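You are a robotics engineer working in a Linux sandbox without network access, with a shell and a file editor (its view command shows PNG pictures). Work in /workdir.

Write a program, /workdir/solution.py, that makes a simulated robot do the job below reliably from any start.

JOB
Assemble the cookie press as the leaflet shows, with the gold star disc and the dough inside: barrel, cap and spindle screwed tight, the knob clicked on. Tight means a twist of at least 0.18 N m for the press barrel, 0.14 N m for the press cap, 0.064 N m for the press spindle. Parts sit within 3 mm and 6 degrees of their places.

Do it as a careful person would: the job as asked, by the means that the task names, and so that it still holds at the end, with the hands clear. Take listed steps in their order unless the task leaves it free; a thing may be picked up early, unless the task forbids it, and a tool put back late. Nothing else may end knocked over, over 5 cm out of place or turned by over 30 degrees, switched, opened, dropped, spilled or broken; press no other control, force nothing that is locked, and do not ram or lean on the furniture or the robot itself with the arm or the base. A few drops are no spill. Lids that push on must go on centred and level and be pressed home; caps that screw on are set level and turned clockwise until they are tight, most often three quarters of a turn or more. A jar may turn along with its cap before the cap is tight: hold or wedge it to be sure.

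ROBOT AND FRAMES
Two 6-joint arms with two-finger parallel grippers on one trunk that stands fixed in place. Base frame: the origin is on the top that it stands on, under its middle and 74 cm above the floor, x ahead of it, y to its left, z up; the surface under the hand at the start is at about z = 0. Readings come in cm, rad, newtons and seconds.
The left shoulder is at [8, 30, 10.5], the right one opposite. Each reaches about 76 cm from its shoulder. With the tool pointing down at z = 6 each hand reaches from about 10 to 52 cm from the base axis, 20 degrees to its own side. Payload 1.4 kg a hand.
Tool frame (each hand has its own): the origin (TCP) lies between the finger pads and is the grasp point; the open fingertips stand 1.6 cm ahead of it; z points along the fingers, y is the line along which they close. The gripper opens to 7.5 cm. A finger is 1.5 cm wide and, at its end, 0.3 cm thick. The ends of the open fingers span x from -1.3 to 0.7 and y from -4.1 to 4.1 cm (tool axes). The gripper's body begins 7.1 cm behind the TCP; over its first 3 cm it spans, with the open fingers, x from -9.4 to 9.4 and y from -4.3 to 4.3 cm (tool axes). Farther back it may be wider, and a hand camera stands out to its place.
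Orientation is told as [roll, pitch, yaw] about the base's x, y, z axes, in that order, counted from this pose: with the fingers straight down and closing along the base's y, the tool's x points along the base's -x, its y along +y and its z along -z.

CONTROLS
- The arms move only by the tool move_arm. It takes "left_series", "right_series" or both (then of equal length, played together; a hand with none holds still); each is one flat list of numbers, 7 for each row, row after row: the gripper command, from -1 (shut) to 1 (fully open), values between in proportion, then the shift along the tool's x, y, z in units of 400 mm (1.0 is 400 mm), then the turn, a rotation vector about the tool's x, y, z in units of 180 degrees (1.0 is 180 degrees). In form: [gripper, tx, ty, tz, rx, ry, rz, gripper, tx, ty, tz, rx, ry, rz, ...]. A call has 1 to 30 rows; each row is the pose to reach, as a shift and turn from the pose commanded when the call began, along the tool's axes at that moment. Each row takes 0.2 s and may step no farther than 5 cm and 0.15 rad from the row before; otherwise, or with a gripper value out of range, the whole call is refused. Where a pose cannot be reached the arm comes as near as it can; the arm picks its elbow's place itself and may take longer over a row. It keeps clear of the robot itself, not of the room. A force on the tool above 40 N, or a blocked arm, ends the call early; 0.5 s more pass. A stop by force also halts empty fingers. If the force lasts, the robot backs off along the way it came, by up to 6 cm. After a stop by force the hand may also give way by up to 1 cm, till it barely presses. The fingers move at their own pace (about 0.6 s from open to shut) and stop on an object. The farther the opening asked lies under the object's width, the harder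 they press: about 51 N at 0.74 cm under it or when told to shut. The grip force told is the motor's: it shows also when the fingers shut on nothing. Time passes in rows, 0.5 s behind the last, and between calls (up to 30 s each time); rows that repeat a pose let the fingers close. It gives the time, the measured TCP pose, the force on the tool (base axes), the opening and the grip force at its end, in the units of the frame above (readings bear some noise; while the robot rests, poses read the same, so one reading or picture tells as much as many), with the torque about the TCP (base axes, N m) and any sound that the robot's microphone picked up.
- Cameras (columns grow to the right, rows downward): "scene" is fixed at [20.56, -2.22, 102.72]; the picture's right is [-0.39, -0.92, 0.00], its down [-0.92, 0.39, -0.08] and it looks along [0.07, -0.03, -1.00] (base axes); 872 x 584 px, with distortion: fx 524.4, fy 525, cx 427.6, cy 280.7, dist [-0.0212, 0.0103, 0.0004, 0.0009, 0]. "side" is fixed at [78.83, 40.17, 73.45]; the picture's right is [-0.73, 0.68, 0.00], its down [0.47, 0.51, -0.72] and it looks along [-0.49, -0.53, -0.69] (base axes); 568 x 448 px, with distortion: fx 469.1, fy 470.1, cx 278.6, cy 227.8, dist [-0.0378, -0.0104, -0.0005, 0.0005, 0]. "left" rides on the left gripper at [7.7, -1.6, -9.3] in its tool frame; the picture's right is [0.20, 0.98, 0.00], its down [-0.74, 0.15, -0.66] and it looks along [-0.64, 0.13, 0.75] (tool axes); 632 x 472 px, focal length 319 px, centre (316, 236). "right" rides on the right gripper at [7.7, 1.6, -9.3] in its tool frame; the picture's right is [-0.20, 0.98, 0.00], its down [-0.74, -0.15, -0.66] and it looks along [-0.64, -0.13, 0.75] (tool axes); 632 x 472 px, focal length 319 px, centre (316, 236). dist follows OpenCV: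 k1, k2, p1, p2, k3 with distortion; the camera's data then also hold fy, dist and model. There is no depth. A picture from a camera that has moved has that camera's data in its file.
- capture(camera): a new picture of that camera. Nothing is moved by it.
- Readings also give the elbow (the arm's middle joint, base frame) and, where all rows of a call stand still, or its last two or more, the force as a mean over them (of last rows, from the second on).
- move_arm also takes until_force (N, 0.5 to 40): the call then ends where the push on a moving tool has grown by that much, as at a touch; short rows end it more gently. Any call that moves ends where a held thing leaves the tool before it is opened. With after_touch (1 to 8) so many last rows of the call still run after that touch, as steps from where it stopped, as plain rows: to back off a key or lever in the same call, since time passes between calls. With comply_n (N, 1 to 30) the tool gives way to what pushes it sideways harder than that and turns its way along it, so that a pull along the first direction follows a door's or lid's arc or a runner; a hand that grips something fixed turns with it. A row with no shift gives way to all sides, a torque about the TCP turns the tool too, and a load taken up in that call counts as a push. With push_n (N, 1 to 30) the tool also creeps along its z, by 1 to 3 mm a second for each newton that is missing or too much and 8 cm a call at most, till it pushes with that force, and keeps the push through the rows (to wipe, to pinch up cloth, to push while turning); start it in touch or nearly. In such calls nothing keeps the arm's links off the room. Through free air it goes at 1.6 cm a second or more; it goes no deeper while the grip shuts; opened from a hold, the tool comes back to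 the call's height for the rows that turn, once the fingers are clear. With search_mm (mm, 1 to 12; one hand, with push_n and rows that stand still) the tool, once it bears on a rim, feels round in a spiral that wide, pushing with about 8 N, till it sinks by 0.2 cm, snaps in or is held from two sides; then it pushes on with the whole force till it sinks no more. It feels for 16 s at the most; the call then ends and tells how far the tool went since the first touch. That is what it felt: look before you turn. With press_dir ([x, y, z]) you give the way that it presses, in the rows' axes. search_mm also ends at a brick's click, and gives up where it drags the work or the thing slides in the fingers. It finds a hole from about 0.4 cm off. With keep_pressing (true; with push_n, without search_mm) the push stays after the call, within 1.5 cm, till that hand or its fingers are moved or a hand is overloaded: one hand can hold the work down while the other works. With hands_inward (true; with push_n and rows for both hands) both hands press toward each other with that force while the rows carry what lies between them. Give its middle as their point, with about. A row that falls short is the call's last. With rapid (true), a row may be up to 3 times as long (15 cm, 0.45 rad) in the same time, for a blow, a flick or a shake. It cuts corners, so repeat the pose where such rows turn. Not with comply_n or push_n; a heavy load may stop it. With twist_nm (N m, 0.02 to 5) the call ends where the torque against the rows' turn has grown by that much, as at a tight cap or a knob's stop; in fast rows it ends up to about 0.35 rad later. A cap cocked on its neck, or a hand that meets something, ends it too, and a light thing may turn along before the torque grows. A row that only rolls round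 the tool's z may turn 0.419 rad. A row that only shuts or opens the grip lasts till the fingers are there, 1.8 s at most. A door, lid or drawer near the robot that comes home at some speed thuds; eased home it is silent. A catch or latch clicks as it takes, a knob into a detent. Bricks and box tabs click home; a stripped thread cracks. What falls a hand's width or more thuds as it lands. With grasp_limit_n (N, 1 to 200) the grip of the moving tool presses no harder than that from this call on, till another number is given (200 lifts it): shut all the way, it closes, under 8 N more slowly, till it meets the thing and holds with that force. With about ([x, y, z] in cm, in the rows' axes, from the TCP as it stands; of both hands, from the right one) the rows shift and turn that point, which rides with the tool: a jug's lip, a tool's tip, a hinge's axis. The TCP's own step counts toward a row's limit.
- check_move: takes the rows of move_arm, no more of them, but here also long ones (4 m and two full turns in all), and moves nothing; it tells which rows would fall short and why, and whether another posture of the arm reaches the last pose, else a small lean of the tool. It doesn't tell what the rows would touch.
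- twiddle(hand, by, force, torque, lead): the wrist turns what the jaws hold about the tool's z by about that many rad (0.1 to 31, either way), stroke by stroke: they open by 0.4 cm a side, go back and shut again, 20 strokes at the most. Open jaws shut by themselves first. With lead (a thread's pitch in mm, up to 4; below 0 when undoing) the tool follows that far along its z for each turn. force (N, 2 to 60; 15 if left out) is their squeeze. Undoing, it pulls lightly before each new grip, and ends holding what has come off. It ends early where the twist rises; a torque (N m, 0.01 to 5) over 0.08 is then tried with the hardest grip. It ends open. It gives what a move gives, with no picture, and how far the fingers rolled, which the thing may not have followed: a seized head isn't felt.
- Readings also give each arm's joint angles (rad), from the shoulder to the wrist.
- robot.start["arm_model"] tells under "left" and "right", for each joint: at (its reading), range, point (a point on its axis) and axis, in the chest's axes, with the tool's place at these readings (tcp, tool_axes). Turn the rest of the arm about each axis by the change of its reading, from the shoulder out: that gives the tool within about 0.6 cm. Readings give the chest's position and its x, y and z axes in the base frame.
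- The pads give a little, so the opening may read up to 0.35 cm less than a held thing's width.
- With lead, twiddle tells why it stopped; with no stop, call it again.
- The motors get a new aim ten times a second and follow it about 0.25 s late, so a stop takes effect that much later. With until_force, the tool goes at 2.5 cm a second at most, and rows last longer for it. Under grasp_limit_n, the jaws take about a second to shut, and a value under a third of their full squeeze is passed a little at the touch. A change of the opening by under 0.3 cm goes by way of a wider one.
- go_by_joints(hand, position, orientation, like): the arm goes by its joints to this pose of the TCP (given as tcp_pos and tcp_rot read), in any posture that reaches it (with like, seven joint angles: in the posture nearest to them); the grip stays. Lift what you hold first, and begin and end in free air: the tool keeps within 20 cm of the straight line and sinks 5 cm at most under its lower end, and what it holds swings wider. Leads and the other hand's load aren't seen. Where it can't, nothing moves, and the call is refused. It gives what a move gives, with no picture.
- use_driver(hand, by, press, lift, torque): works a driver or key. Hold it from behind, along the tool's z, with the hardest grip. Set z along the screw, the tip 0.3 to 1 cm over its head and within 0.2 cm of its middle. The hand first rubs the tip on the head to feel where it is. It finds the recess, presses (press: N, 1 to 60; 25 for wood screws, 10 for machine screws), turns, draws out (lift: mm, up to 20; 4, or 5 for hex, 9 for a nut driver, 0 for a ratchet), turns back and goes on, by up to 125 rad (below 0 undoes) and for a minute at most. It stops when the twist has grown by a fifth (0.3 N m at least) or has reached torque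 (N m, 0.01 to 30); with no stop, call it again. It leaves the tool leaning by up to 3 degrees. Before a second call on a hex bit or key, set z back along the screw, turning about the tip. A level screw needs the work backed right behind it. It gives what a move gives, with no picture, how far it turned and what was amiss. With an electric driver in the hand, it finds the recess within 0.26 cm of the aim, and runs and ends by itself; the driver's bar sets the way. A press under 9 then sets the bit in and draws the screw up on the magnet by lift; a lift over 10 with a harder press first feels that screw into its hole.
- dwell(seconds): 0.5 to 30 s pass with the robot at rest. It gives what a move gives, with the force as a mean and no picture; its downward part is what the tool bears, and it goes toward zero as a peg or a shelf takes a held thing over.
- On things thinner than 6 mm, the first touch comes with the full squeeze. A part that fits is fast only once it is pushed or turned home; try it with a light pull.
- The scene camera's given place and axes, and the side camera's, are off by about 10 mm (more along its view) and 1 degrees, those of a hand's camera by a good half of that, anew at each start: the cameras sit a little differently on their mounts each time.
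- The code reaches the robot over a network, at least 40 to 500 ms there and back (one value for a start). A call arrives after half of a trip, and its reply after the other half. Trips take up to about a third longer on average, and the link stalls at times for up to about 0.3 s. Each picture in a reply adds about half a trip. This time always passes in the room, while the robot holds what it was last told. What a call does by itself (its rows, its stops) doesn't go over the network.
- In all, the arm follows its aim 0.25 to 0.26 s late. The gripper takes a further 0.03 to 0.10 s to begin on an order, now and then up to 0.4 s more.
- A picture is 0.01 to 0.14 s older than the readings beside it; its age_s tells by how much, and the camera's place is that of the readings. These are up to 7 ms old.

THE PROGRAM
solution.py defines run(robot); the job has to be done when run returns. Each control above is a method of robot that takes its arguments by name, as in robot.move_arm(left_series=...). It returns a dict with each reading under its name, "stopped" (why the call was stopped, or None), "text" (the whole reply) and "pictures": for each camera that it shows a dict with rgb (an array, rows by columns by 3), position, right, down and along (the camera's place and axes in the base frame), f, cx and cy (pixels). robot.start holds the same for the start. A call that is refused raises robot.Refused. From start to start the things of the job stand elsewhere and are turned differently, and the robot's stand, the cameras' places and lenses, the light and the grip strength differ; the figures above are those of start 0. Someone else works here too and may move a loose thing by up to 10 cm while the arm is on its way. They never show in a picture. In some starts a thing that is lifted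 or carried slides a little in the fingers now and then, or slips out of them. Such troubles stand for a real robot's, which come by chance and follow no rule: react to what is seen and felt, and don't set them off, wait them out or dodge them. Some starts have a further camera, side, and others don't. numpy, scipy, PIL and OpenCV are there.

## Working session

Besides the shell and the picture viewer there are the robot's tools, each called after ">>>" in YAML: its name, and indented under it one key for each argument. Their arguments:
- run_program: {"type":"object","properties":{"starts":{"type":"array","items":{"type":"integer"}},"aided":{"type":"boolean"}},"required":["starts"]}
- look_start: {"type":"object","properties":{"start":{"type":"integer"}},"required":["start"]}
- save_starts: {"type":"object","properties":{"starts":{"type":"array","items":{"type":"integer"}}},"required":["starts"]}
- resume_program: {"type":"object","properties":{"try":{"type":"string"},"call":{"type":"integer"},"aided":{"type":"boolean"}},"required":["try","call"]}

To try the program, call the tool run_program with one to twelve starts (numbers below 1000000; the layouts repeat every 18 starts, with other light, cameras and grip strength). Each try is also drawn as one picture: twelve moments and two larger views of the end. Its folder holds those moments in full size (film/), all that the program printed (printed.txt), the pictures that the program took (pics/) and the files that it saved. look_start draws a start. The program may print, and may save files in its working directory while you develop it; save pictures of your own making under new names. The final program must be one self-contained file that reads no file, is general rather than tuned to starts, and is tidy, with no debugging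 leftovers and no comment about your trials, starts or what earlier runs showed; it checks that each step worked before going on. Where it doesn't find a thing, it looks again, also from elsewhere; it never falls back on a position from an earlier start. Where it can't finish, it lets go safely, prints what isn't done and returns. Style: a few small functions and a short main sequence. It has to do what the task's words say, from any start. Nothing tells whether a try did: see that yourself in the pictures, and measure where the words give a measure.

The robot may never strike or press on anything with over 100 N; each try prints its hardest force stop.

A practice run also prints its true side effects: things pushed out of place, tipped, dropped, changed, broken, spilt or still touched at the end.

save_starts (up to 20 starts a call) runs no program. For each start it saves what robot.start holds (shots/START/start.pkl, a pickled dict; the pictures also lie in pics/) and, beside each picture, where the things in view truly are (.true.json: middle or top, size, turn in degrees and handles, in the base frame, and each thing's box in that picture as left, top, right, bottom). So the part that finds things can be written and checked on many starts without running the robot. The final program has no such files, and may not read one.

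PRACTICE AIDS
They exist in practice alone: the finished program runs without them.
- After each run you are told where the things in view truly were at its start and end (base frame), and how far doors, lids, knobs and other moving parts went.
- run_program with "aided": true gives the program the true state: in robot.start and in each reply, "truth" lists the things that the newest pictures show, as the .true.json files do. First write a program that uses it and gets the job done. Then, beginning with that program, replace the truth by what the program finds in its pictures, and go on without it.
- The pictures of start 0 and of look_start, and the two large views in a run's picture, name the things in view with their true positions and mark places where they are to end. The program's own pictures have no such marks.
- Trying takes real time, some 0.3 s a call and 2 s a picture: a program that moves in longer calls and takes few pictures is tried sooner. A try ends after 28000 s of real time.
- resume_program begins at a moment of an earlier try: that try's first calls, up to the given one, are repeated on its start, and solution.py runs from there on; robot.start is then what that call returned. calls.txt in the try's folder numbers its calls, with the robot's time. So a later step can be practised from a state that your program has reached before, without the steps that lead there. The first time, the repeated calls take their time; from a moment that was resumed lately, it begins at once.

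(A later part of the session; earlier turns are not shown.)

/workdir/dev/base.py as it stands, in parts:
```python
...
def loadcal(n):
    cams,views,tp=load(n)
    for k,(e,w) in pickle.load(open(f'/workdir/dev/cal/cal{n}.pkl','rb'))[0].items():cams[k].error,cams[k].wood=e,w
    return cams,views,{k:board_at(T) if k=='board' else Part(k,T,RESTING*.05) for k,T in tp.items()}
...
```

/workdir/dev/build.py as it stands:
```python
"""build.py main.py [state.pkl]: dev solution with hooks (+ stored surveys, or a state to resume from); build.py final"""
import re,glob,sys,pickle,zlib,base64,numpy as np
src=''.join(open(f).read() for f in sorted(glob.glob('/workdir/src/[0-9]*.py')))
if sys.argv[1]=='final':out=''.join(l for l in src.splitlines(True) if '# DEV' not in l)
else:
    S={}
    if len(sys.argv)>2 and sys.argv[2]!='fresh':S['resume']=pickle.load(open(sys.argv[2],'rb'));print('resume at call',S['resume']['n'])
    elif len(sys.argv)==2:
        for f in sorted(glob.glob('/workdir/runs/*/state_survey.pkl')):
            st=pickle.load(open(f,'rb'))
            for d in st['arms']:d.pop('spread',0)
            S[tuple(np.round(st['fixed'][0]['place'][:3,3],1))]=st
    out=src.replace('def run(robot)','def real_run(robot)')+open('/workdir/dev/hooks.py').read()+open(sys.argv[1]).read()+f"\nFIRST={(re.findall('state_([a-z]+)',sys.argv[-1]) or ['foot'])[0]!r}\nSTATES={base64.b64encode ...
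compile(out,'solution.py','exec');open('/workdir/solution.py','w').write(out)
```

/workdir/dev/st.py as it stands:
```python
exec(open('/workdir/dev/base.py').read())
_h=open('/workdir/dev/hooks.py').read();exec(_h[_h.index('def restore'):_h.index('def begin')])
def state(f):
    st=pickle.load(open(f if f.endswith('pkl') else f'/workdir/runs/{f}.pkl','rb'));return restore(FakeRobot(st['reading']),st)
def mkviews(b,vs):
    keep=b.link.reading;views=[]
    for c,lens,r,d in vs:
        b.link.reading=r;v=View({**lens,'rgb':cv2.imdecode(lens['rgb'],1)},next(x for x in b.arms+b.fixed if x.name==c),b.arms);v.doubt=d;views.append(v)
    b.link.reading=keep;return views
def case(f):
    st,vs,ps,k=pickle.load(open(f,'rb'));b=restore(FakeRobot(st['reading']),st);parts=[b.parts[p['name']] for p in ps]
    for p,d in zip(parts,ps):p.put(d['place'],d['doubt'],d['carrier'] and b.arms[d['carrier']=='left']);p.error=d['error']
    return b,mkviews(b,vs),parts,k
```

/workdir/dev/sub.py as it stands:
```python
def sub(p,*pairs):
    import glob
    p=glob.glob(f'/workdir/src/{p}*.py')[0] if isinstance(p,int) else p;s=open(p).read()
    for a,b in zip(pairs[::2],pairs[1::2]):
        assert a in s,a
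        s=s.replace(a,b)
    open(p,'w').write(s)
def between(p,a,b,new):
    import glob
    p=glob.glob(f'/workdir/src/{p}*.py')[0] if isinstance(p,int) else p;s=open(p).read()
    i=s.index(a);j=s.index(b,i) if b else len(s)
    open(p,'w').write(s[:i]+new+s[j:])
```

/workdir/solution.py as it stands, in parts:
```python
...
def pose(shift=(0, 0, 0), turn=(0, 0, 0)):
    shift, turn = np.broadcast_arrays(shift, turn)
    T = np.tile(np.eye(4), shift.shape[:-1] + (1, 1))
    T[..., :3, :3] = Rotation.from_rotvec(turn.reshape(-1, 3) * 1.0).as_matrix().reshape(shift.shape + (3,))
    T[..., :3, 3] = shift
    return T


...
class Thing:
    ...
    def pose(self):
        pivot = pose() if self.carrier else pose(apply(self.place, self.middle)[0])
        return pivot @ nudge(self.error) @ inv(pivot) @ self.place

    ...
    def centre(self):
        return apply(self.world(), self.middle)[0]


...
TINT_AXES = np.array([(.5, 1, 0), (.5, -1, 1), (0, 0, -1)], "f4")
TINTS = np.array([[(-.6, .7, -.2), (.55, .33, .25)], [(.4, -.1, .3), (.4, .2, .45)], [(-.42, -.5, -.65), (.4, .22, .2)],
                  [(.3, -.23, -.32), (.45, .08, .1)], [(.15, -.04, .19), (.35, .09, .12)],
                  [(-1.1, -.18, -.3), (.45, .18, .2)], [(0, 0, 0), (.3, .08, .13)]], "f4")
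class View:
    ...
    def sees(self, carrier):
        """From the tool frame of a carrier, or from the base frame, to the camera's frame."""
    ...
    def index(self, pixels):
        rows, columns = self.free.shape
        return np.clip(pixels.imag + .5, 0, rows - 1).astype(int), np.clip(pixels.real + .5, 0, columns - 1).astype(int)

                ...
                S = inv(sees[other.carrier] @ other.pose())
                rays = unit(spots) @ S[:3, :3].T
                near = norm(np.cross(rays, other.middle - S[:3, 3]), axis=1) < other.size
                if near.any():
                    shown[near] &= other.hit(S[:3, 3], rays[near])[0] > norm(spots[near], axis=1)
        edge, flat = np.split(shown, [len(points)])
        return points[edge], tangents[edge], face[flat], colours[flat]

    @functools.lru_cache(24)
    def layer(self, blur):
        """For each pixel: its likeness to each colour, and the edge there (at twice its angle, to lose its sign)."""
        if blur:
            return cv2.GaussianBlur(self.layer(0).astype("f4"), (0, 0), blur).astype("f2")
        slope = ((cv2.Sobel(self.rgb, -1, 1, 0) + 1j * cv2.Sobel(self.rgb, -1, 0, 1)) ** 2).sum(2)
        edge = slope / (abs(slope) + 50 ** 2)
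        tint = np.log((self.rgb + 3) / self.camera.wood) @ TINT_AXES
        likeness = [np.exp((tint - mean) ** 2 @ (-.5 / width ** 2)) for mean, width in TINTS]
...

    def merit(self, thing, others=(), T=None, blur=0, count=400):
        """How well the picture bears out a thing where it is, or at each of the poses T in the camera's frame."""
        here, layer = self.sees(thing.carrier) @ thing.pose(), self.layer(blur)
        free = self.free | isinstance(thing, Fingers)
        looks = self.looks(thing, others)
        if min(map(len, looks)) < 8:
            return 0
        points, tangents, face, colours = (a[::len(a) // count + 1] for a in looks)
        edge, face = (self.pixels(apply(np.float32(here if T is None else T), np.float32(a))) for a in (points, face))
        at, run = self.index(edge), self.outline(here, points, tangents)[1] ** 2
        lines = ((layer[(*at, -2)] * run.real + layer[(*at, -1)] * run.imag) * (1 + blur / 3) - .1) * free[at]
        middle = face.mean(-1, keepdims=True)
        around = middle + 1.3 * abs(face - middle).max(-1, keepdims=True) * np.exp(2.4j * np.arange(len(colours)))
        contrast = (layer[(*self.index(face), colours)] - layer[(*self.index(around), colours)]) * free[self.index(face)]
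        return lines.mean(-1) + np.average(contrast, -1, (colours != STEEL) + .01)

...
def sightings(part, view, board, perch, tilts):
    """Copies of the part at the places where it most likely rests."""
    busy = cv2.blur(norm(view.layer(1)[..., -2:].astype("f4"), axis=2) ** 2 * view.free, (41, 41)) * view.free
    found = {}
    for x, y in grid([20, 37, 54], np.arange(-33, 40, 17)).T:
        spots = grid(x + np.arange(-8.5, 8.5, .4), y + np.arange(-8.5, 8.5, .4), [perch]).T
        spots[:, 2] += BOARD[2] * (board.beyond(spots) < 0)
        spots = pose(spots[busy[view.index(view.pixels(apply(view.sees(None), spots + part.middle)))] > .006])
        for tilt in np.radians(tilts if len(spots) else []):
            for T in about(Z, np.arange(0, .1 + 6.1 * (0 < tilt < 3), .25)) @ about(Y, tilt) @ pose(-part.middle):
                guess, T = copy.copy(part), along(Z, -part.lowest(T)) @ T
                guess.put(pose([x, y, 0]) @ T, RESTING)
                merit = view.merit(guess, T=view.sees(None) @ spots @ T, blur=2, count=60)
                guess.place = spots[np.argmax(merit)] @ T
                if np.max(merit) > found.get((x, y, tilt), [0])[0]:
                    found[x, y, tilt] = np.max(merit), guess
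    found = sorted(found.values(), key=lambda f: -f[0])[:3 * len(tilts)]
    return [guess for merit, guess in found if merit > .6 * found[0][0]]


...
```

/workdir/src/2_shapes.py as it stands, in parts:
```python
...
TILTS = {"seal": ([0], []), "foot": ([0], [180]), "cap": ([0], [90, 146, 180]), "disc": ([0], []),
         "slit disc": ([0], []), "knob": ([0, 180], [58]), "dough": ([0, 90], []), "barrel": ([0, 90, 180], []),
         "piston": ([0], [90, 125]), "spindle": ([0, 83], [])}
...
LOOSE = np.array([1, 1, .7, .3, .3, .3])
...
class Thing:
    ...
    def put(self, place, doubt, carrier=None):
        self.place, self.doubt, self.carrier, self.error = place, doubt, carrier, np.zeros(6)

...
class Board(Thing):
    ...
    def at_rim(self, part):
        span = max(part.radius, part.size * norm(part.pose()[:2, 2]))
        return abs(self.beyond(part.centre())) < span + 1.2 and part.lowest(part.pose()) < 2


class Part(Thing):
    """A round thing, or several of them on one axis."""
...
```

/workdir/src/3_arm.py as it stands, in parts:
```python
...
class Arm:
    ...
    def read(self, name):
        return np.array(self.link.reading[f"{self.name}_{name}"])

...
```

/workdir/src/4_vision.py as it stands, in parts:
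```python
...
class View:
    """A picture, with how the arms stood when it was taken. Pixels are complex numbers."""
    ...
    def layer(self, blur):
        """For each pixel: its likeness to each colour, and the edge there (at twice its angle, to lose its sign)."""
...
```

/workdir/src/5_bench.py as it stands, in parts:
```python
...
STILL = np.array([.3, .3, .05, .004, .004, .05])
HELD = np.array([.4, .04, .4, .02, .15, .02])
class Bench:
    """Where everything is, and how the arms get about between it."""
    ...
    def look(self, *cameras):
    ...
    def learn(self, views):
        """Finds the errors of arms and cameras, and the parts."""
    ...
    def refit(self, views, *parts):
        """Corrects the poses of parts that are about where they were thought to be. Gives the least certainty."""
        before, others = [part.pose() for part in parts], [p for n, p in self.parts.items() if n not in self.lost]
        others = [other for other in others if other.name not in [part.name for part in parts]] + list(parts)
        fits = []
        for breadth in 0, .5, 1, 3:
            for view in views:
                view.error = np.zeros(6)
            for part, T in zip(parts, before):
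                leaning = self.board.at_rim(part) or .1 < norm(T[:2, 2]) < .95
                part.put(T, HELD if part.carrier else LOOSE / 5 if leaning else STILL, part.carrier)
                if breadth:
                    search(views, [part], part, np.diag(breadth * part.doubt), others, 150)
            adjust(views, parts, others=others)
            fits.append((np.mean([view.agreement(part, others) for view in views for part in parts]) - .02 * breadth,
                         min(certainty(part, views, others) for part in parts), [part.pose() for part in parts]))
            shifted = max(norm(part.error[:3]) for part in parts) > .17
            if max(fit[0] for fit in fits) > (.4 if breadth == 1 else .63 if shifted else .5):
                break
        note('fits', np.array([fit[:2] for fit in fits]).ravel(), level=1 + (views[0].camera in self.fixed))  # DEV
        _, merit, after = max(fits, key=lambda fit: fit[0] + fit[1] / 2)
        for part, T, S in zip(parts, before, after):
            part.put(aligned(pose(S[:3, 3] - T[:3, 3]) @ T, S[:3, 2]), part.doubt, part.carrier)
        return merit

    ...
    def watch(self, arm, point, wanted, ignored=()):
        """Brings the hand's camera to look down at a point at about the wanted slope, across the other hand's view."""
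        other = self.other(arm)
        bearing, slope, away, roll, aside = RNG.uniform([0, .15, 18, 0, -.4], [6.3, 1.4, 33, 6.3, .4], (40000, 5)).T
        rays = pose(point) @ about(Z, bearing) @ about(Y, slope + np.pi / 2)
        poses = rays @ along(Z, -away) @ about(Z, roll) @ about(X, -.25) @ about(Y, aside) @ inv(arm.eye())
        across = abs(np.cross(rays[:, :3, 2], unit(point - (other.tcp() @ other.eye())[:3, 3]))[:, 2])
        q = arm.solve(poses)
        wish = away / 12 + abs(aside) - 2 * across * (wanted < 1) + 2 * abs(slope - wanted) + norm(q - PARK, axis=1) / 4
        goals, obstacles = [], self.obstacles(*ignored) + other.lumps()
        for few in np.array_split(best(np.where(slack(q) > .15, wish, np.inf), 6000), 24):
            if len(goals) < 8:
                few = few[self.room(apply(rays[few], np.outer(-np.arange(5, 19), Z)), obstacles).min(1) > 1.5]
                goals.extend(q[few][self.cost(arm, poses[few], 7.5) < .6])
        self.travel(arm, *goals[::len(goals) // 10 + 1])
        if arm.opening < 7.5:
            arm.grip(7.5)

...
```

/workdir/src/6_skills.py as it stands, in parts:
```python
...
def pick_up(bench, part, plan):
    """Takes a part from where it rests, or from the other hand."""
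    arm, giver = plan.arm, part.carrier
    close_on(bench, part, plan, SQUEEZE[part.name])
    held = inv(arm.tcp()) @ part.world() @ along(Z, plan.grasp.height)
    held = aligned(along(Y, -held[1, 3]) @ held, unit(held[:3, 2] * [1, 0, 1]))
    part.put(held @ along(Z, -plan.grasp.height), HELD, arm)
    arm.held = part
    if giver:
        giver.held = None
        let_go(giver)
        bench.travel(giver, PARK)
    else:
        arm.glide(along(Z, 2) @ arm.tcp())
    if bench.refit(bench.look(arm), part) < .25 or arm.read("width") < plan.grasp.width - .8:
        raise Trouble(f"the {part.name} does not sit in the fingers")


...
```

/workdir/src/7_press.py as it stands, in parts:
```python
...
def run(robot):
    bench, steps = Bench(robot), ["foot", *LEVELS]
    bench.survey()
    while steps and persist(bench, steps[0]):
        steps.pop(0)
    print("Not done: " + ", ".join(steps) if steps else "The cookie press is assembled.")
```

>>> run_program:
  starts: [19,21,23,26,28,30,31,35]
  aided: true

```text
start 19: the program ran to its end; ended at 133 s after 71 calls; force stops 0; side effects: none; picture: runs/034_start19/film.png
truly, at the start (base frame, cm): press foot ring middle [20.1, -8.6, 2.5], turned -56.0 degrees; star disc middle [25.7, 13.6, 2.8], turned -91.0 degrees; sealing ring middle [33.7, 12.0, 2.8], turned -91.0 degrees; dough roll middle [23.8, 2.8, 5.2], turned -5.0 degrees; press piston middle [43.6, -19.7, 2.8], turned 30.0 degrees; press barrel middle [43.9, 18.0, 6.7], turned 14.0 degrees; press cap middle [16.6, -22.6, 1.5], turned 95.0 degrees; press spindle middle [27.2, -36.2, 2.1], turned -48.0 degrees; press knob middle [40.0, 3.1, 2.6], turned 178.0 degrees; slit disc middle [25.8, 21.6, 2.8], turned -91.0 degrees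; cookie press board middle [37.9, -1.6, 2.1], turned -91.0 degrees; leaflet middle [66.0, -2.8, 13.3], turned -90.0 degrees
truly, at the end (base frame, cm): press foot ring middle [20.1, -8.6, 2.5], turned -56.0 degrees; star disc middle [25.7, 13.6, 2.8], turned -91.0 degrees; sealing ring middle [33.7, 12.0, 2.8], turned -91.0 degrees; dough roll middle [23.8, 2.8, 5.2], turned -5.0 degrees; press piston middle [43.6, -19.7, 2.8], turned 30.0 degrees; press barrel middle [43.9, 18.0, 6.7], turned 14.0 degrees; press cap middle [16.6, -22.6, 1.5], turned 95.0 degrees; press spindle middle [27.2, -36.2, 2.1], turned -48.0 degrees; press knob middle [40.0, 3.1, 2.6], turned 178.0 degrees; cookie press board middle [37.9, -1.6, 2.1], turned -91.0 degrees; slit disc middle [25.8, 21.6, 2.8], turned -91.0 degrees
e)
        ~~~~~~^^^^^^^^^^^^^^^^^^^^^^^
  File "solution.py", line 1097, in close_on
    if bench.refit(bench.look(arm), part, doubt=LOOSE / 4 if part.carrier else None) < .3:
       ~~~~~~~~~~~^^^^^^^^^^^^^^^^^^^^^^^^^^^^^^^^^^^^^^^^^^^^^^^^^^^^^^^^^^^^^^^^^^
  File "solution.py", line 1505, in refit
    b=[p.pose() for p in parts];m=_refit(self,views,*parts,**k)
                                  ~~~~~~^^^^^^^^^^^^^^^^^^^^^^^
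TypeError: Bench.refit() got an unexpected keyword argument 'doubt'

took 585 cpu 147 MB 584

start 21: the program ran to its end; ended at 129 s after 71 calls; force stops 0; side effects: none; picture: runs/034_start21/film.png
truly, at the start (base frame, cm): press foot ring middle [21.4, -24.0, 1.7], turned -169.0 degrees; star disc middle [30.5, 13.2, 2.8], turned -90.0 degrees; sealing ring middle [38.5, 11.7, 2.8], turned -90.0 degrees; dough roll middle [33.7, -29.9, 5.2], turned -167.0 degrees; press piston middle [21.8, 8.7, 1.6], turned -39.0 degrees; press barrel middle [18.3, 1.5, 2.4], turned -92.0 degrees; press cap middle [25.2, -35.4, 2.2], turned -146.0 degrees; press spindle middle [33.4, -12.3, 2.1], turned 32.0 degrees; press knob middle [34.6, 2.6, 2.6], turned -36.0 degrees; slit disc middle [30.5, 21.2, 2.8], turned -90.0 degrees; cookie press board middle [43.0, -1.8, 2.1], turned -90.0 degrees; leaflet middle [70.4, -3.6, 13.3], turned -90.0 degrees
truly, at the end (base frame, cm): press foot ring middle [21.4, -24.0, 1.7], turned -169.0 degrees; star disc middle [30.5, 13.2, 2.8], turned -90.0 degrees; sealing ring middle [38.5, 11.7, 2.8], turned -90.0 degrees; dough roll middle [33.7, -29.9, 5.2], turned -167.0 degrees; press piston middle [21.8, 8.7, 1.6], turned -39.0 degrees; press barrel middle [18.3, 1.5, 2.4], turned -92.0 degrees; press cap middle [25.2, -35.4, 2.2], turned -146.0 degrees; press spindle middle [33.4, -12.3, 2.1], turned 32.0 degrees; press knob middle [34.6, 2.6, 2.6], turned -36.0 degrees; slit disc middle [30.5, 21.2, 2.8], turned -90.0 degrees; cookie press board middle [43.0, -1.8, 2.1], turned -90.0 degrees
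e)
        ~~~~~~^^^^^^^^^^^^^^^^^^^^^^^
  File "solution.py", line 1097, in close_on
    if bench.refit(bench.look(arm), part, doubt=LOOSE / 4 if part.carrier else None) < .3:
       ~~~~~~~~~~~^^^^^^^^^^^^^^^^^^^^^^^^^^^^^^^^^^^^^^^^^^^^^^^^^^^^^^^^^^^^^^^^^^
  File "solution.py", line 1505, in refit
    b=[p.pose() for p in parts];m=_refit(self,views,*parts,**k)
                                  ~~~~~~^^^^^^^^^^^^^^^^^^^^^^^
TypeError: Bench.refit() got an unexpected keyword argument 'doubt'

took 569 cpu 144 MB 551

start 23: the program did not end by itself; ended at 86 s after 59 calls; force stops 0; side effects: none; picture: runs/034_start23/film.png
truly, at the start (base frame, cm): press foot ring middle [36.3, 3.0, 2.9], turned -107.0 degrees; star disc middle [30.5, 13.2, 2.8], turned -90.0 degrees; sealing ring middle [38.5, 11.7, 2.8], turned -90.0 degrees; dough roll middle [21.1, -16.8, 1.9], turned 89.0 degrees; press piston middle [46.2, -33.2, 2.8], turned 10.0 degrees; press barrel middle [19.7, 0.1, 2.4], turned -91.0 degrees; press cap middle [35.6, -16.0, 2.7], turned -61.0 degrees; press spindle middle [38.5, -32.7, 2.1], turned 180.0 degrees; press knob middle [19.2, -35.6, 1.4], turned -100.0 degrees; slit disc middle [30.5, 21.2, 2.8], turned -90.0 degrees; cookie press board middle [43.0, -1.8, 2.1], turned -90.0 degrees; leaflet middle [71.0, -2.8, 13.3], turned -90.0 degrees
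truly, at the end (base frame, cm): press foot ring middle [36.3, 3.0, 2.9], turned -107.0 degrees; star disc middle [30.5, 13.2, 2.8], turned -90.0 degrees; sealing ring middle [38.5, 11.7, 2.8], turned -90.0 degrees; dough roll middle [21.1, -16.8, 1.9], turned 89.0 degrees; press piston middle [46.2, -33.2, 2.8], turned 10.0 degrees; press barrel middle [19.7, 0.1, 2.4], turned -91.0 degrees; press cap middle [35.6, -16.0, 2.7], turned -61.0 degrees; press spindle middle [38.5, -32.7, 2.1], turned 180.0 degrees; press knob middle [19.2, -35.6, 1.4], turned -100.0 degrees; slit disc middle [30.5, 21.2, 2.8], turned -90.0 degrees; cookie press board middle [43.0, -1.8, 2.1], turned -90.0 degrees

start 26: the program ran to its end; ended at 131 s after 72 calls; force stops 0; side effects: none; picture: runs/034_start26/film.png
truly, at the start (base frame, cm): press foot ring middle [28.7, -6.3, 2.3], turned 78.0 degrees; star disc middle [35.5, 13.2, 2.8], turned -90.0 degrees; sealing ring middle [43.5, 11.7, 2.8], turned -90.0 degrees; dough roll middle [26.6, -20.8, 4.0], turned -117.0 degrees; press piston middle [30.8, 3.0, 2.3], turned 62.0 degrees; press barrel middle [40.3, 28.8, 6.7], turned -99.0 degrees; press cap middle [26.9, -29.3, 1.5], turned 145.0 degrees; press spindle middle [46.2, -27.0, 2.1], turned -111.0 degrees; press knob middle [49.8, -18.2, 2.6], turned -43.0 degrees; slit disc middle [35.5, 21.2, 2.8], turned -90.0 degrees; cookie press board middle [48.0, -1.8, 2.1], turned -90.0 degrees; leaflet middle [76.0, -2.8, 13.3], turned -90.0 degrees
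truly, at the end (base frame, cm): press foot ring middle [28.7, -6.3, 2.3], turned 78.0 degrees; star disc middle [35.5, 13.2, 2.8], turned -90.0 degrees; sealing ring middle [43.5, 11.7, 2.8], turned -90.0 degrees; dough roll middle [26.6, -20.8, 4.0], turned -117.0 degrees; press piston middle [30.8, 3.0, 2.3], turned 62.0 degrees; press barrel middle [40.3, 28.8, 6.7], turned -99.0 degrees; press cap middle [26.9, -29.3, 1.5], turned 145.0 degrees; press spindle middle [46.2, -27.0, 2.1], turned -111.0 degrees; press knob middle [49.8, -18.2, 2.6], turned -43.0 degrees; cookie press board middle [48.0, -1.8, 2.1], turned -90.0 degrees; slit disc middle [35.5, 21.2, 2.8], turned -90.0 degrees
e)
        ~~~~~~^^^^^^^^^^^^^^^^^^^^^^^
  File "solution.py", line 1097, in close_on
    if bench.refit(bench.look(arm), part, doubt=LOOSE / 4 if part.carrier else None) < .3:
       ~~~~~~~~~~~^^^^^^^^^^^^^^^^^^^^^^^^^^^^^^^^^^^^^^^^^^^^^^^^^^^^^^^^^^^^^^^^^^
  File "solution.py", line 1505, in refit
    b=[p.pose() for p in parts];m=_refit(self,views,*parts,**k)
                                  ~~~~~~^^^^^^^^^^^^^^^^^^^^^^^
TypeError: Bench.refit() got an unexpected keyword argument 'doubt'

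took 565 cpu 140 MB 569

start 28: the program ran to its end; ended at 136 s after 72 calls; force stops 0; side effects: none; picture: runs/034_start28/film.png
truly, at the start (base frame, cm): press foot ring middle [29.8, 3.4, 2.9], turned 121.0 degrees; star disc middle [30.5, 13.2, 2.8], turned -90.0 degrees; sealing ring middle [38.5, 11.7, 2.8], turned -90.0 degrees; dough roll middle [46.5, -21.7, 5.2], turned 76.0 degrees; press piston middle [36.0, -39.0, 2.3], turned -130.0 degrees; press barrel middle [37.6, 27.4, 6.7], turned 153.0 degrees; press cap middle [39.9, -27.1, 2.7], turned -88.0 degrees; press spindle middle [23.8, -30.2, 4.3], turned 121.0 degrees; press knob middle [47.9, 4.0, 2.6], turned -13.0 degrees; slit disc middle [30.5, 21.2, 2.8], turned -90.0 degrees; cookie press board middle [43.0, -1.8, 2.1], turned -90.0 degrees; leaflet middle [71.0, -2.8, 13.3], turned -90.0 degrees
truly, at the end (base frame, cm): press foot ring middle [29.8, 3.4, 2.9], turned 121.0 degrees; star disc middle [30.5, 13.2, 2.8], turned -90.0 degrees; sealing ring middle [38.5, 11.7, 2.8], turned -90.0 degrees; dough roll middle [46.5, -21.7, 5.2], turned 76.0 degrees; press piston middle [36.0, -39.0, 2.3], turned -130.0 degrees; press barrel middle [37.6, 27.4, 6.7], turned 153.0 degrees; press cap middle [39.9, -27.1, 2.7], turned -88.0 degrees; press spindle middle [23.8, -30.2, 4.3], turned 121.0 degrees; press knob middle [47.9, 4.0, 2.6], turned -13.0 degrees; cookie press board middle [43.0, -1.8, 2.1], turned -90.0 degrees; slit disc middle [30.5, 21.2, 2.8], turned -90.0 degrees; leaflet middle [71.0, -2.8, 13.3], turned -90.0 degrees
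e)
        ~~~~~~^^^^^^^^^^^^^^^^^^^^^^^
  File "solution.py", line 1097, in close_on
    if bench.refit(bench.look(arm), part, doubt=LOOSE / 4 if part.carrier else None) < .3:
       ~~~~~~~~~~~^^^^^^^^^^^^^^^^^^^^^^^^^^^^^^^^^^^^^^^^^^^^^^^^^^^^^^^^^^^^^^^^^^
  File "solution.py", line 1505, in refit
    b=[p.pose() for p in parts];m=_refit(self,views,*parts,**k)
                                  ~~~~~~^^^^^^^^^^^^^^^^^^^^^^^
TypeError: Bench.refit() got an unexpected keyword argument 'doubt'

took 565 cpu 140 MB 585

start 30: the program ran to its end; ended at 140 s after 71 calls; force stops 0; side effects: none; picture: runs/034_start30/film.png
truly, at the start (base frame, cm): press foot ring middle [31.5, -12.6, 2.9], turned -97.0 degrees; star disc middle [30.5, 13.2, 2.8], turned -90.0 degrees; sealing ring middle [38.5, 11.7, 2.8], turned -90.0 degrees; dough roll middle [28.5, 4.0, 5.2], turned -5.0 degrees; press piston middle [37.4, 4.6, 2.8], turned -34.0 degrees; press barrel middle [46.9, 21.9, 6.7], turned 60.0 degrees; press cap middle [44.8, -9.9, 2.7], turned -81.0 degrees; press spindle middle [26.4, -37.0, 1.8], turned 109.0 degrees; press knob middle [21.9, -19.8, 1.4], turned -119.0 degrees; slit disc middle [30.5, 21.2, 2.8], turned -90.0 degrees; cookie press board middle [43.0, -1.8, 2.1], turned -90.0 degrees; leaflet middle [71.2, -4.7, 13.3], turned -93.0 degrees
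truly, at the end (base frame, cm): press foot ring middle [31.5, -12.6, 2.9], turned -97.0 degrees; star disc middle [30.5, 13.2, 2.8], turned -90.0 degrees; sealing ring middle [38.5, 11.7, 2.8], turned -90.0 degrees; dough roll middle [28.5, 4.0, 5.2], turned -5.0 degrees; press piston middle [37.4, 4.6, 2.8], turned -34.0 degrees; press barrel middle [46.9, 21.9, 6.7], turned 60.0 degrees; press cap middle [44.8, -9.9, 2.7], turned -81.0 degrees; press spindle middle [26.4, -37.0, 1.8], turned 109.0 degrees; press knob middle [21.9, -19.8, 1.4], turned -119.0 degrees; cookie press board middle [43.0, -1.8, 2.1], turned -90.0 degrees; slit disc middle [30.5, 21.2, 2.8], turned -90.0 degrees; leaflet middle [71.2, -4.7, 13.3], turned -93.0 degrees
e)
        ~~~~~~^^^^^^^^^^^^^^^^^^^^^^^
  File "solution.py", line 1097, in close_on
    if bench.refit(bench.look(arm), part, doubt=LOOSE / 4 if part.carrier else None) < .3:
       ~~~~~~~~~~~^^^^^^^^^^^^^^^^^^^^^^^^^^^^^^^^^^^^^^^^^^^^^^^^^^^^^^^^^^^^^^^^^^
  File "solution.py", line 1505, in refit
    b=[p.pose() for p in parts];m=_refit(self,views,*parts,**k)
                                  ~~~~~~^^^^^^^^^^^^^^^^^^^^^^^
TypeError: Bench.refit() got an unexpected keyword argument 'doubt'

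took 584 cpu 145 MB 584

start 31: the program ran to its end; ended at 134 s after 72 calls; force stops 0; side effects: none; picture: runs/034_start31/film.png
truly, at the start (base frame, cm): press foot ring middle [41.1, 2.6, 2.9], turned -97.0 degrees; star disc middle [25.5, 13.2, 2.8], turned -90.0 degrees; sealing ring middle [33.5, 11.7, 2.8], turned -90.0 degrees; dough roll middle [16.3, 0.1, 1.8], turned -89.0 degrees; press piston middle [41.6, -10.8, 2.8], turned 178.0 degrees; press barrel middle [33.5, -7.1, 6.7], turned -137.0 degrees; press cap middle [15.8, -20.9, 1.5], turned -88.0 degrees; press spindle middle [34.5, -18.4, 2.1], turned 100.0 degrees; press knob middle [28.0, -37.5, 2.6], turned 180.0 degrees; slit disc middle [25.5, 21.2, 2.8], turned -90.0 degrees; cookie press board middle [38.0, -1.8, 2.1], turned -90.0 degrees; leaflet middle [65.6, -3.7, 13.3], turned -89.0 degrees
truly, at the end (base frame, cm): press foot ring middle [41.1, 2.6, 2.9], turned -97.0 degrees; star disc middle [25.5, 13.2, 2.8], turned -90.0 degrees; sealing ring middle [33.5, 11.7, 2.8], turned -90.0 degrees; dough roll middle [16.3, 0.1, 1.8], turned -89.0 degrees; press piston middle [41.6, -10.8, 2.8], turned 178.0 degrees; press barrel middle [33.5, -7.1, 6.7], turned -137.0 degrees; press cap middle [15.8, -20.9, 1.5], turned -88.0 degrees; press spindle middle [34.5, -18.4, 2.1], turned 100.0 degrees; press knob middle [28.0, -37.5, 2.6], turned 180.0 degrees; cookie press board middle [38.0, -1.8, 2.1], turned -90.0 degrees; leaflet middle [65.6, -3.7, 13.3], turned -89.0 degrees; slit disc middle [25.5, 21.2, 2.8], turned -90.0 degrees
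e)
        ~~~~~~^^^^^^^^^^^^^^^^^^^^^^^
  File "solution.py", line 1097, in close_on
    if bench.refit(bench.look(arm), part, doubt=LOOSE / 4 if part.carrier else None) < .3:
       ~~~~~~~~~~~^^^^^^^^^^^^^^^^^^^^^^^^^^^^^^^^^^^^^^^^^^^^^^^^^^^^^^^^^^^^^^^^^^
  File "solution.py", line 1505, in refit
    b=[p.pose() for p in parts];m=_refit(self,views,*parts,**k)
                                  ~~~~~~^^^^^^^^^^^^^^^^^^^^^^^
TypeError: Bench.refit() got an unexpected keyword argument 'doubt'

took 576 cpu 145 MB 585

start 35: the program ran to its end; ended at 140 s after 72 calls; force stops 0; side effects: none; picture: runs/034_start35/film.png
truly, at the start (base frame, cm): press foot ring middle [38.5, -11.2, 2.9], turned 90.0 degrees; star disc middle [30.5, 13.2, 2.8], turned -90.0 degrees; sealing ring middle [38.5, 11.7, 2.8], turned -90.0 degrees; dough roll middle [20.6, 4.8, 1.8], turned -89.0 degrees; press piston middle [30.2, -13.7, 2.8], turned -78.0 degrees; press barrel middle [47.1, 7.1, 6.7], turned -148.0 degrees; press cap middle [33.4, -37.0, 2.7], turned 68.0 degrees; press spindle middle [22.0, -4.4, 4.3], turned -37.0 degrees; press knob middle [42.6, -19.5, 2.6], turned -93.0 degrees; slit disc middle [30.5, 21.2, 2.8], turned -90.0 degrees; cookie press board middle [43.0, -1.8, 2.1], turned -90.0 degrees; leaflet middle [71.0, -2.8, 13.3], turned -90.0 degrees
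truly, at the end (base frame, cm): press foot ring middle [38.5, -11.2, 2.9], turned 90.0 degrees; star disc middle [30.5, 13.2, 2.8], turned -90.0 degrees; sealing ring middle [38.5, 11.7, 2.8], turned -90.0 degrees; dough roll middle [20.6, 4.8, 1.8], turned -89.0 degrees; press piston middle [30.2, -13.7, 2.8], turned -78.0 degrees; press barrel middle [47.1, 7.1, 6.7], turned -148.0 degrees; press cap middle [33.4, -37.0, 2.7], turned 68.0 degrees; press spindle middle [22.0, -4.4, 4.3], turned -37.0 degrees; press knob middle [42.6, -19.5, 2.6], turned -93.0 degrees; cookie press board middle [43.0, -1.8, 2.1], turned -90.0 degrees; slit disc middle [30.5, 21.2, 2.8], turned -90.0 degrees; leaflet middle [71.0, -2.8, 13.3], turned -90.0 degrees
e)
        ~~~~~~^^^^^^^^^^^^^^^^^^^^^^^
  File "solution.py", line 1097, in close_on
    if bench.refit(bench.look(arm), part, doubt=LOOSE / 4 if part.carrier else None) < .3:
       ~~~~~~~~~~~^^^^^^^^^^^^^^^^^^^^^^^^^^^^^^^^^^^^^^^^^^^^^^^^^^^^^^^^^^^^^^^^^^
  File "solution.py", line 1505, in refit
    b=[p.pose() for p in parts];m=_refit(self,views,*parts,**k)
                                  ~~~~~~^^^^^^^^^^^^^^^^^^^^^^^
TypeError: Bench.refit() got an unexpected keyword argument 'doubt'

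took 569 cpu 141 MB 552
```

```bash
cd /workdir; head -12 /tmp/ps.txt | paste - - | cut -c1-130; cat > /tmp/e.py <<'E'
exec(open('/workdir/dev/sub.py').read())
sub(6,'bench.refit(bench.look(arm), part, doubt=LOOSE / 4 if part.carrier else None)','bench.refit(bench.look(arm), part)')
sub(5,'''                leaning = self.board.at_rim(part) or .1 < norm(T[:2, 2]) < .95
                part.put(T, HELD if part.carrier else LOOSE / 5 if leaning else STILL, part.carrier)
''','''                own = part.carrier in [view.camera for view in views]
                aslant = part.carrier or self.board.at_rim(part) or .1 < norm(T[:2, 2]) < .95
                part.put(T, HELD if own else LOOSE / 5 if aslant else STILL, part.carrier)
''')
E
python3 /tmp/e.py; cat > /tmp/a.py <<'E'
exec(open('/workdir/dev/base.py').read())
import cProfile,pstats,resource
m=lambda:resource.getrusage(0).ru_maxrss//1000
print(m());cams,views,th=loadcal(24);print(m())
for c in cams.values():c.error=c.error*0
b=Bench.__new__(Bench);b.board=Board();b.arms=[cams['right'],cams['left']];b.fixed=[cams[c] for c in('scene','side') if c in cams];b.parts,b.fittings,b.lost={k:Part(k) for k in TILTS},[],set(TILTS)
cProfile.run('b.learn(views)','/tmp/p');print(m(),View.layer.cache_info())
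s=pstats.Stats('/tmp/p').strip_dirs();s.sort_stats('cumtime').print_stats(28)
E
python3 /tmp/a.py | grep -v "^$" | cut -c1-120
```

```text
Mem:            3984        1343        2516          13         348        2641	0.51 1.02 0.70 2/159 6416
Mem:            3984        3303         743          13         123         681	6.22 2.81 1.37 8/156 6430
Mem:            3984        3581         466          13         121         402	6.98 4.03 1.96 8/156 6434
Mem:            3984        3008        1039          13         121         976	7.14 4.95 2.50 9/155 6439
Mem:            3984        3164         883          13         120         819	7.24 5.62 3.00 8/155 6444
Mem:            3984        3096         949          13         126         888	7.14 6.06 3.43 8/155 6448
82
181
582 CacheInfo(hits=3199, misses=235, maxsize=24, currsize=24)
Tue Dec 22 20:27:37 2026    /tmp/p
         21549412 function calls (21541990 primitive calls) in 136.318 seconds
   Ordered by: cumulative time
   List reduced from 317 to 28 due to restriction <28>
   ncalls  tottime  percall  cumtime  percall filename:lineno(function)
        1    0.000    0.000  136.321  136.321 {built-in method builtins.exec}
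        1    0.000    0.000  136.321  136.321 <string>:1(<module>)
        1    0.001    0.001  136.321  136.321 5_bench.py:55(learn)
       17    0.005    0.000   68.848    4.050 4_vision.py:236(find)
     3274   14.992    0.005   64.183    0.020 4_vision.py:93(merit)
        1    0.004    0.004   61.192   61.192 4_vision.py:273(calibrate)
      100    0.248    0.002   55.954    0.560 4_vision.py:142(search)
        1    0.000    0.000   53.038   53.038 5_bench.py:65(seek)
  987/295    0.001    0.000   53.034    0.180 {built-in method builtins.max}
       20    0.000    0.000   53.034    2.652 5_bench.py:69(<genexpr>)
       17    0.487    0.029   43.416    2.554 4_vision.py:202(sightings)
      503    0.009    0.000   26.936    0.054 {built-in method builtins.sum}
     5793    0.812    0.000   26.448    0.005 4_vision.py:63(looks)
      101    1.055    0.010   26.240    0.260 4_vision.py:159(adjust)
   125813    5.777    0.000   21.906    0.000 1_geometry.py:62(unit)
     1416    0.012    0.000   21.286    0.015 4_vision.py:152(<genexpr>)
   167177    5.363    0.000   17.336    0.000 _linalg.py:2623(norm)
        1    0.000    0.000   17.166   17.166 4_vision.py:260(landmarks)
    27574    0.308    0.000   16.823    0.001 4_vision.py:23(sees)
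   288818   16.094    0.000   16.094    0.000 {method 'reduce' of 'numpy.ufunc' objects}
     9804    0.204    0.000   15.805    0.002 4_vision.py:101(<genexpr>)
  240/191    3.474    0.014   15.695    0.082 4_vision.py:80(layer)
    98910   13.444    0.000   13.796    0.000 1_geometry.py:58(apply)
    36115   12.809    0.000   13.202    0.000 4_vision.py:32(pixels)
    23233    0.218    0.000   12.017    0.001 3_arm.py:58(tcp)
     5268    2.618    0.000   11.799    0.002 2_shapes.py:193(looks)
   189938    4.150    0.000    7.906    0.000 1_geometry.py:29(pose)
   365081    7.783    0.000    7.783    0.000 {method 'astype' of 'numpy.ndarray' objects}
```

```bash
cd /workdir && cat > /tmp/e.py <<'E'
exec(open('/workdir/dev/sub.py').read())
between(4,'    @functools.lru_cache(24)','    def merit(','''    @functools.lru_cache(20)
    def layer(self, blur):
        """Bytes for each pixel: its likeness to each colour, and its edge (at twice the angle, to lose the sign)."""
        if blur:
            return np.array([cv2.GaussianBlur(plane, (0, 0), blur) for plane in self.layer(0)])
        slope = sum((cv2.Sobel(plane, -1, 1, 0) + 1j * cv2.Sobel(plane, -1, 0, 1)) ** 2 for plane in cv2.split(self.rgb))
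        edge = slope / (abs(slope) + 50 ** 2)
        tint = np.log((self.rgb + 3) / self.camera.wood) @ TINT_AXES
        likeness = [np.exp((tint - mean) ** 2 @ (-.5 / width ** 2)) for mean, width in TINTS]
        busy, x, y = (cv2.GaussianBlur(plane, (0, 0), 2) for plane in (abs(edge), edge.real, edge.imag))
        rough = np.minimum(3 * (busy - np.hypot(x, y)), 1)
        return np.array([np.uint8(128.5 + 127 * plane) for plane in (*likeness, rough, edge.real, edge.imag)])

    def sample(self, blur, plane, at):
        return (self.layer(blur)[(plane, *at)] - np.float32(128)) / 127

''')
sub(4,'''        here, layer = self.sees(thing.carrier) @ thing.pose(), self.layer(blur)
        free = self.free | isinstance(thing, Fingers)
''','''        here, free = self.sees(thing.carrier) @ thing.pose(), self.free | isinstance(thing, Fingers)
''','''        lines = ((layer[(*at, -2)] * run.real + layer[(*at, -1)] * run.imag) * (1 + blur / 3) - .1) * free[at]
''','''        lines = self.sample(blur, -2, at) * run.real + self.sample(blur, -1, at) * run.imag
        lines = (lines * (1 + blur / 3) - .1) * free[at]
''','''        contrast = (layer[(*self.index(face), colours)] - layer[(*self.index(around), colours)]) * free[self.index(face)]
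''','''        at = self.index(face)
        contrast = (self.sample(blur, colours, at) - self.sample(blur, colours, self.index(around))) * free[at]
''','norm(view.layer(1)[..., -2:].astype("f4"), axis=2) ** 2','norm(view.layer(1)[-2:] / 128 - 1, axis=0) ** 2')
sub(5,'[6.3, 1.4, 33, 6.3, .4], (40000, 5)','[6.3, 1.4, 33, 6.3, .4], (25000, 5)','np.inf), 6000), 24)','np.inf), 4000), 20)')
E
python3 /tmp/e.py; python3 dev/t11.py 24 18; cat > /tmp/a.py <<'E'
exec(open('/workdir/dev/st.py').read())
for f in 'case_0791_spindle','case_0799_spindle','case_0805_spindle','case_1075_foot':
    b,views,parts,k=case(f'runs/033_start27/{f}.pkl');t=time.time();print(b.refit(views,*parts),parts[0].centre(),time.time()-t)
E
python3 /tmp/a.py; python3 dev/build.py final; python3 -m pyflakes solution.py 2>&1 | head -3; python3 -m pylint --version 2>&1 | head -1; sed -i 's/^Bench.refit=.*/Bench.refit=lambda s,*a:1/' dev/reh.py; python3 dev/reh.py 5
```

```text
24 102s views 18/18 agree 0.56 0.65 cam 0.18 0.36 ve 4.2 tcp [0.09 0.08] lost  knob m1.34 e0.07 t4 457
18 104s views 18/18 agree 0.45 0.62 cam 0.23 0.49 ve 5.2 tcp [0.14 0.08] lost  457
1.5242128567110136 [ 22.08 -30.91   4.17] 0.20699691772460938
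0.7662366166256019 [ 21.89 -30.64   4.31] 0.06794929504394531
0.7014557755952933 [20.58  2.49 19.89] 1.3795766830444336
1.2559336328051434 [20.15 -1.18 10.86] 2.661316394805908
python3.13: No module named pyflakes
python3.13: No module named pylint
L 5 37s |foot l15/1.0 [37. -3.] |disc l10/2.3 |seal l10/2.3 |barr l80/4.2 r20/-12.5 r20/0.0 l80/3.5 |doug r80/2.9 |pist r25/1.7 |cap r-30/2.7 r20/-10.5 r30/0.0 l80/3.6 |spin r65/2.1 r50/-6.8 r30/0.0 l70/3.5 |knob r145/4.3 Hl35/2.7
```

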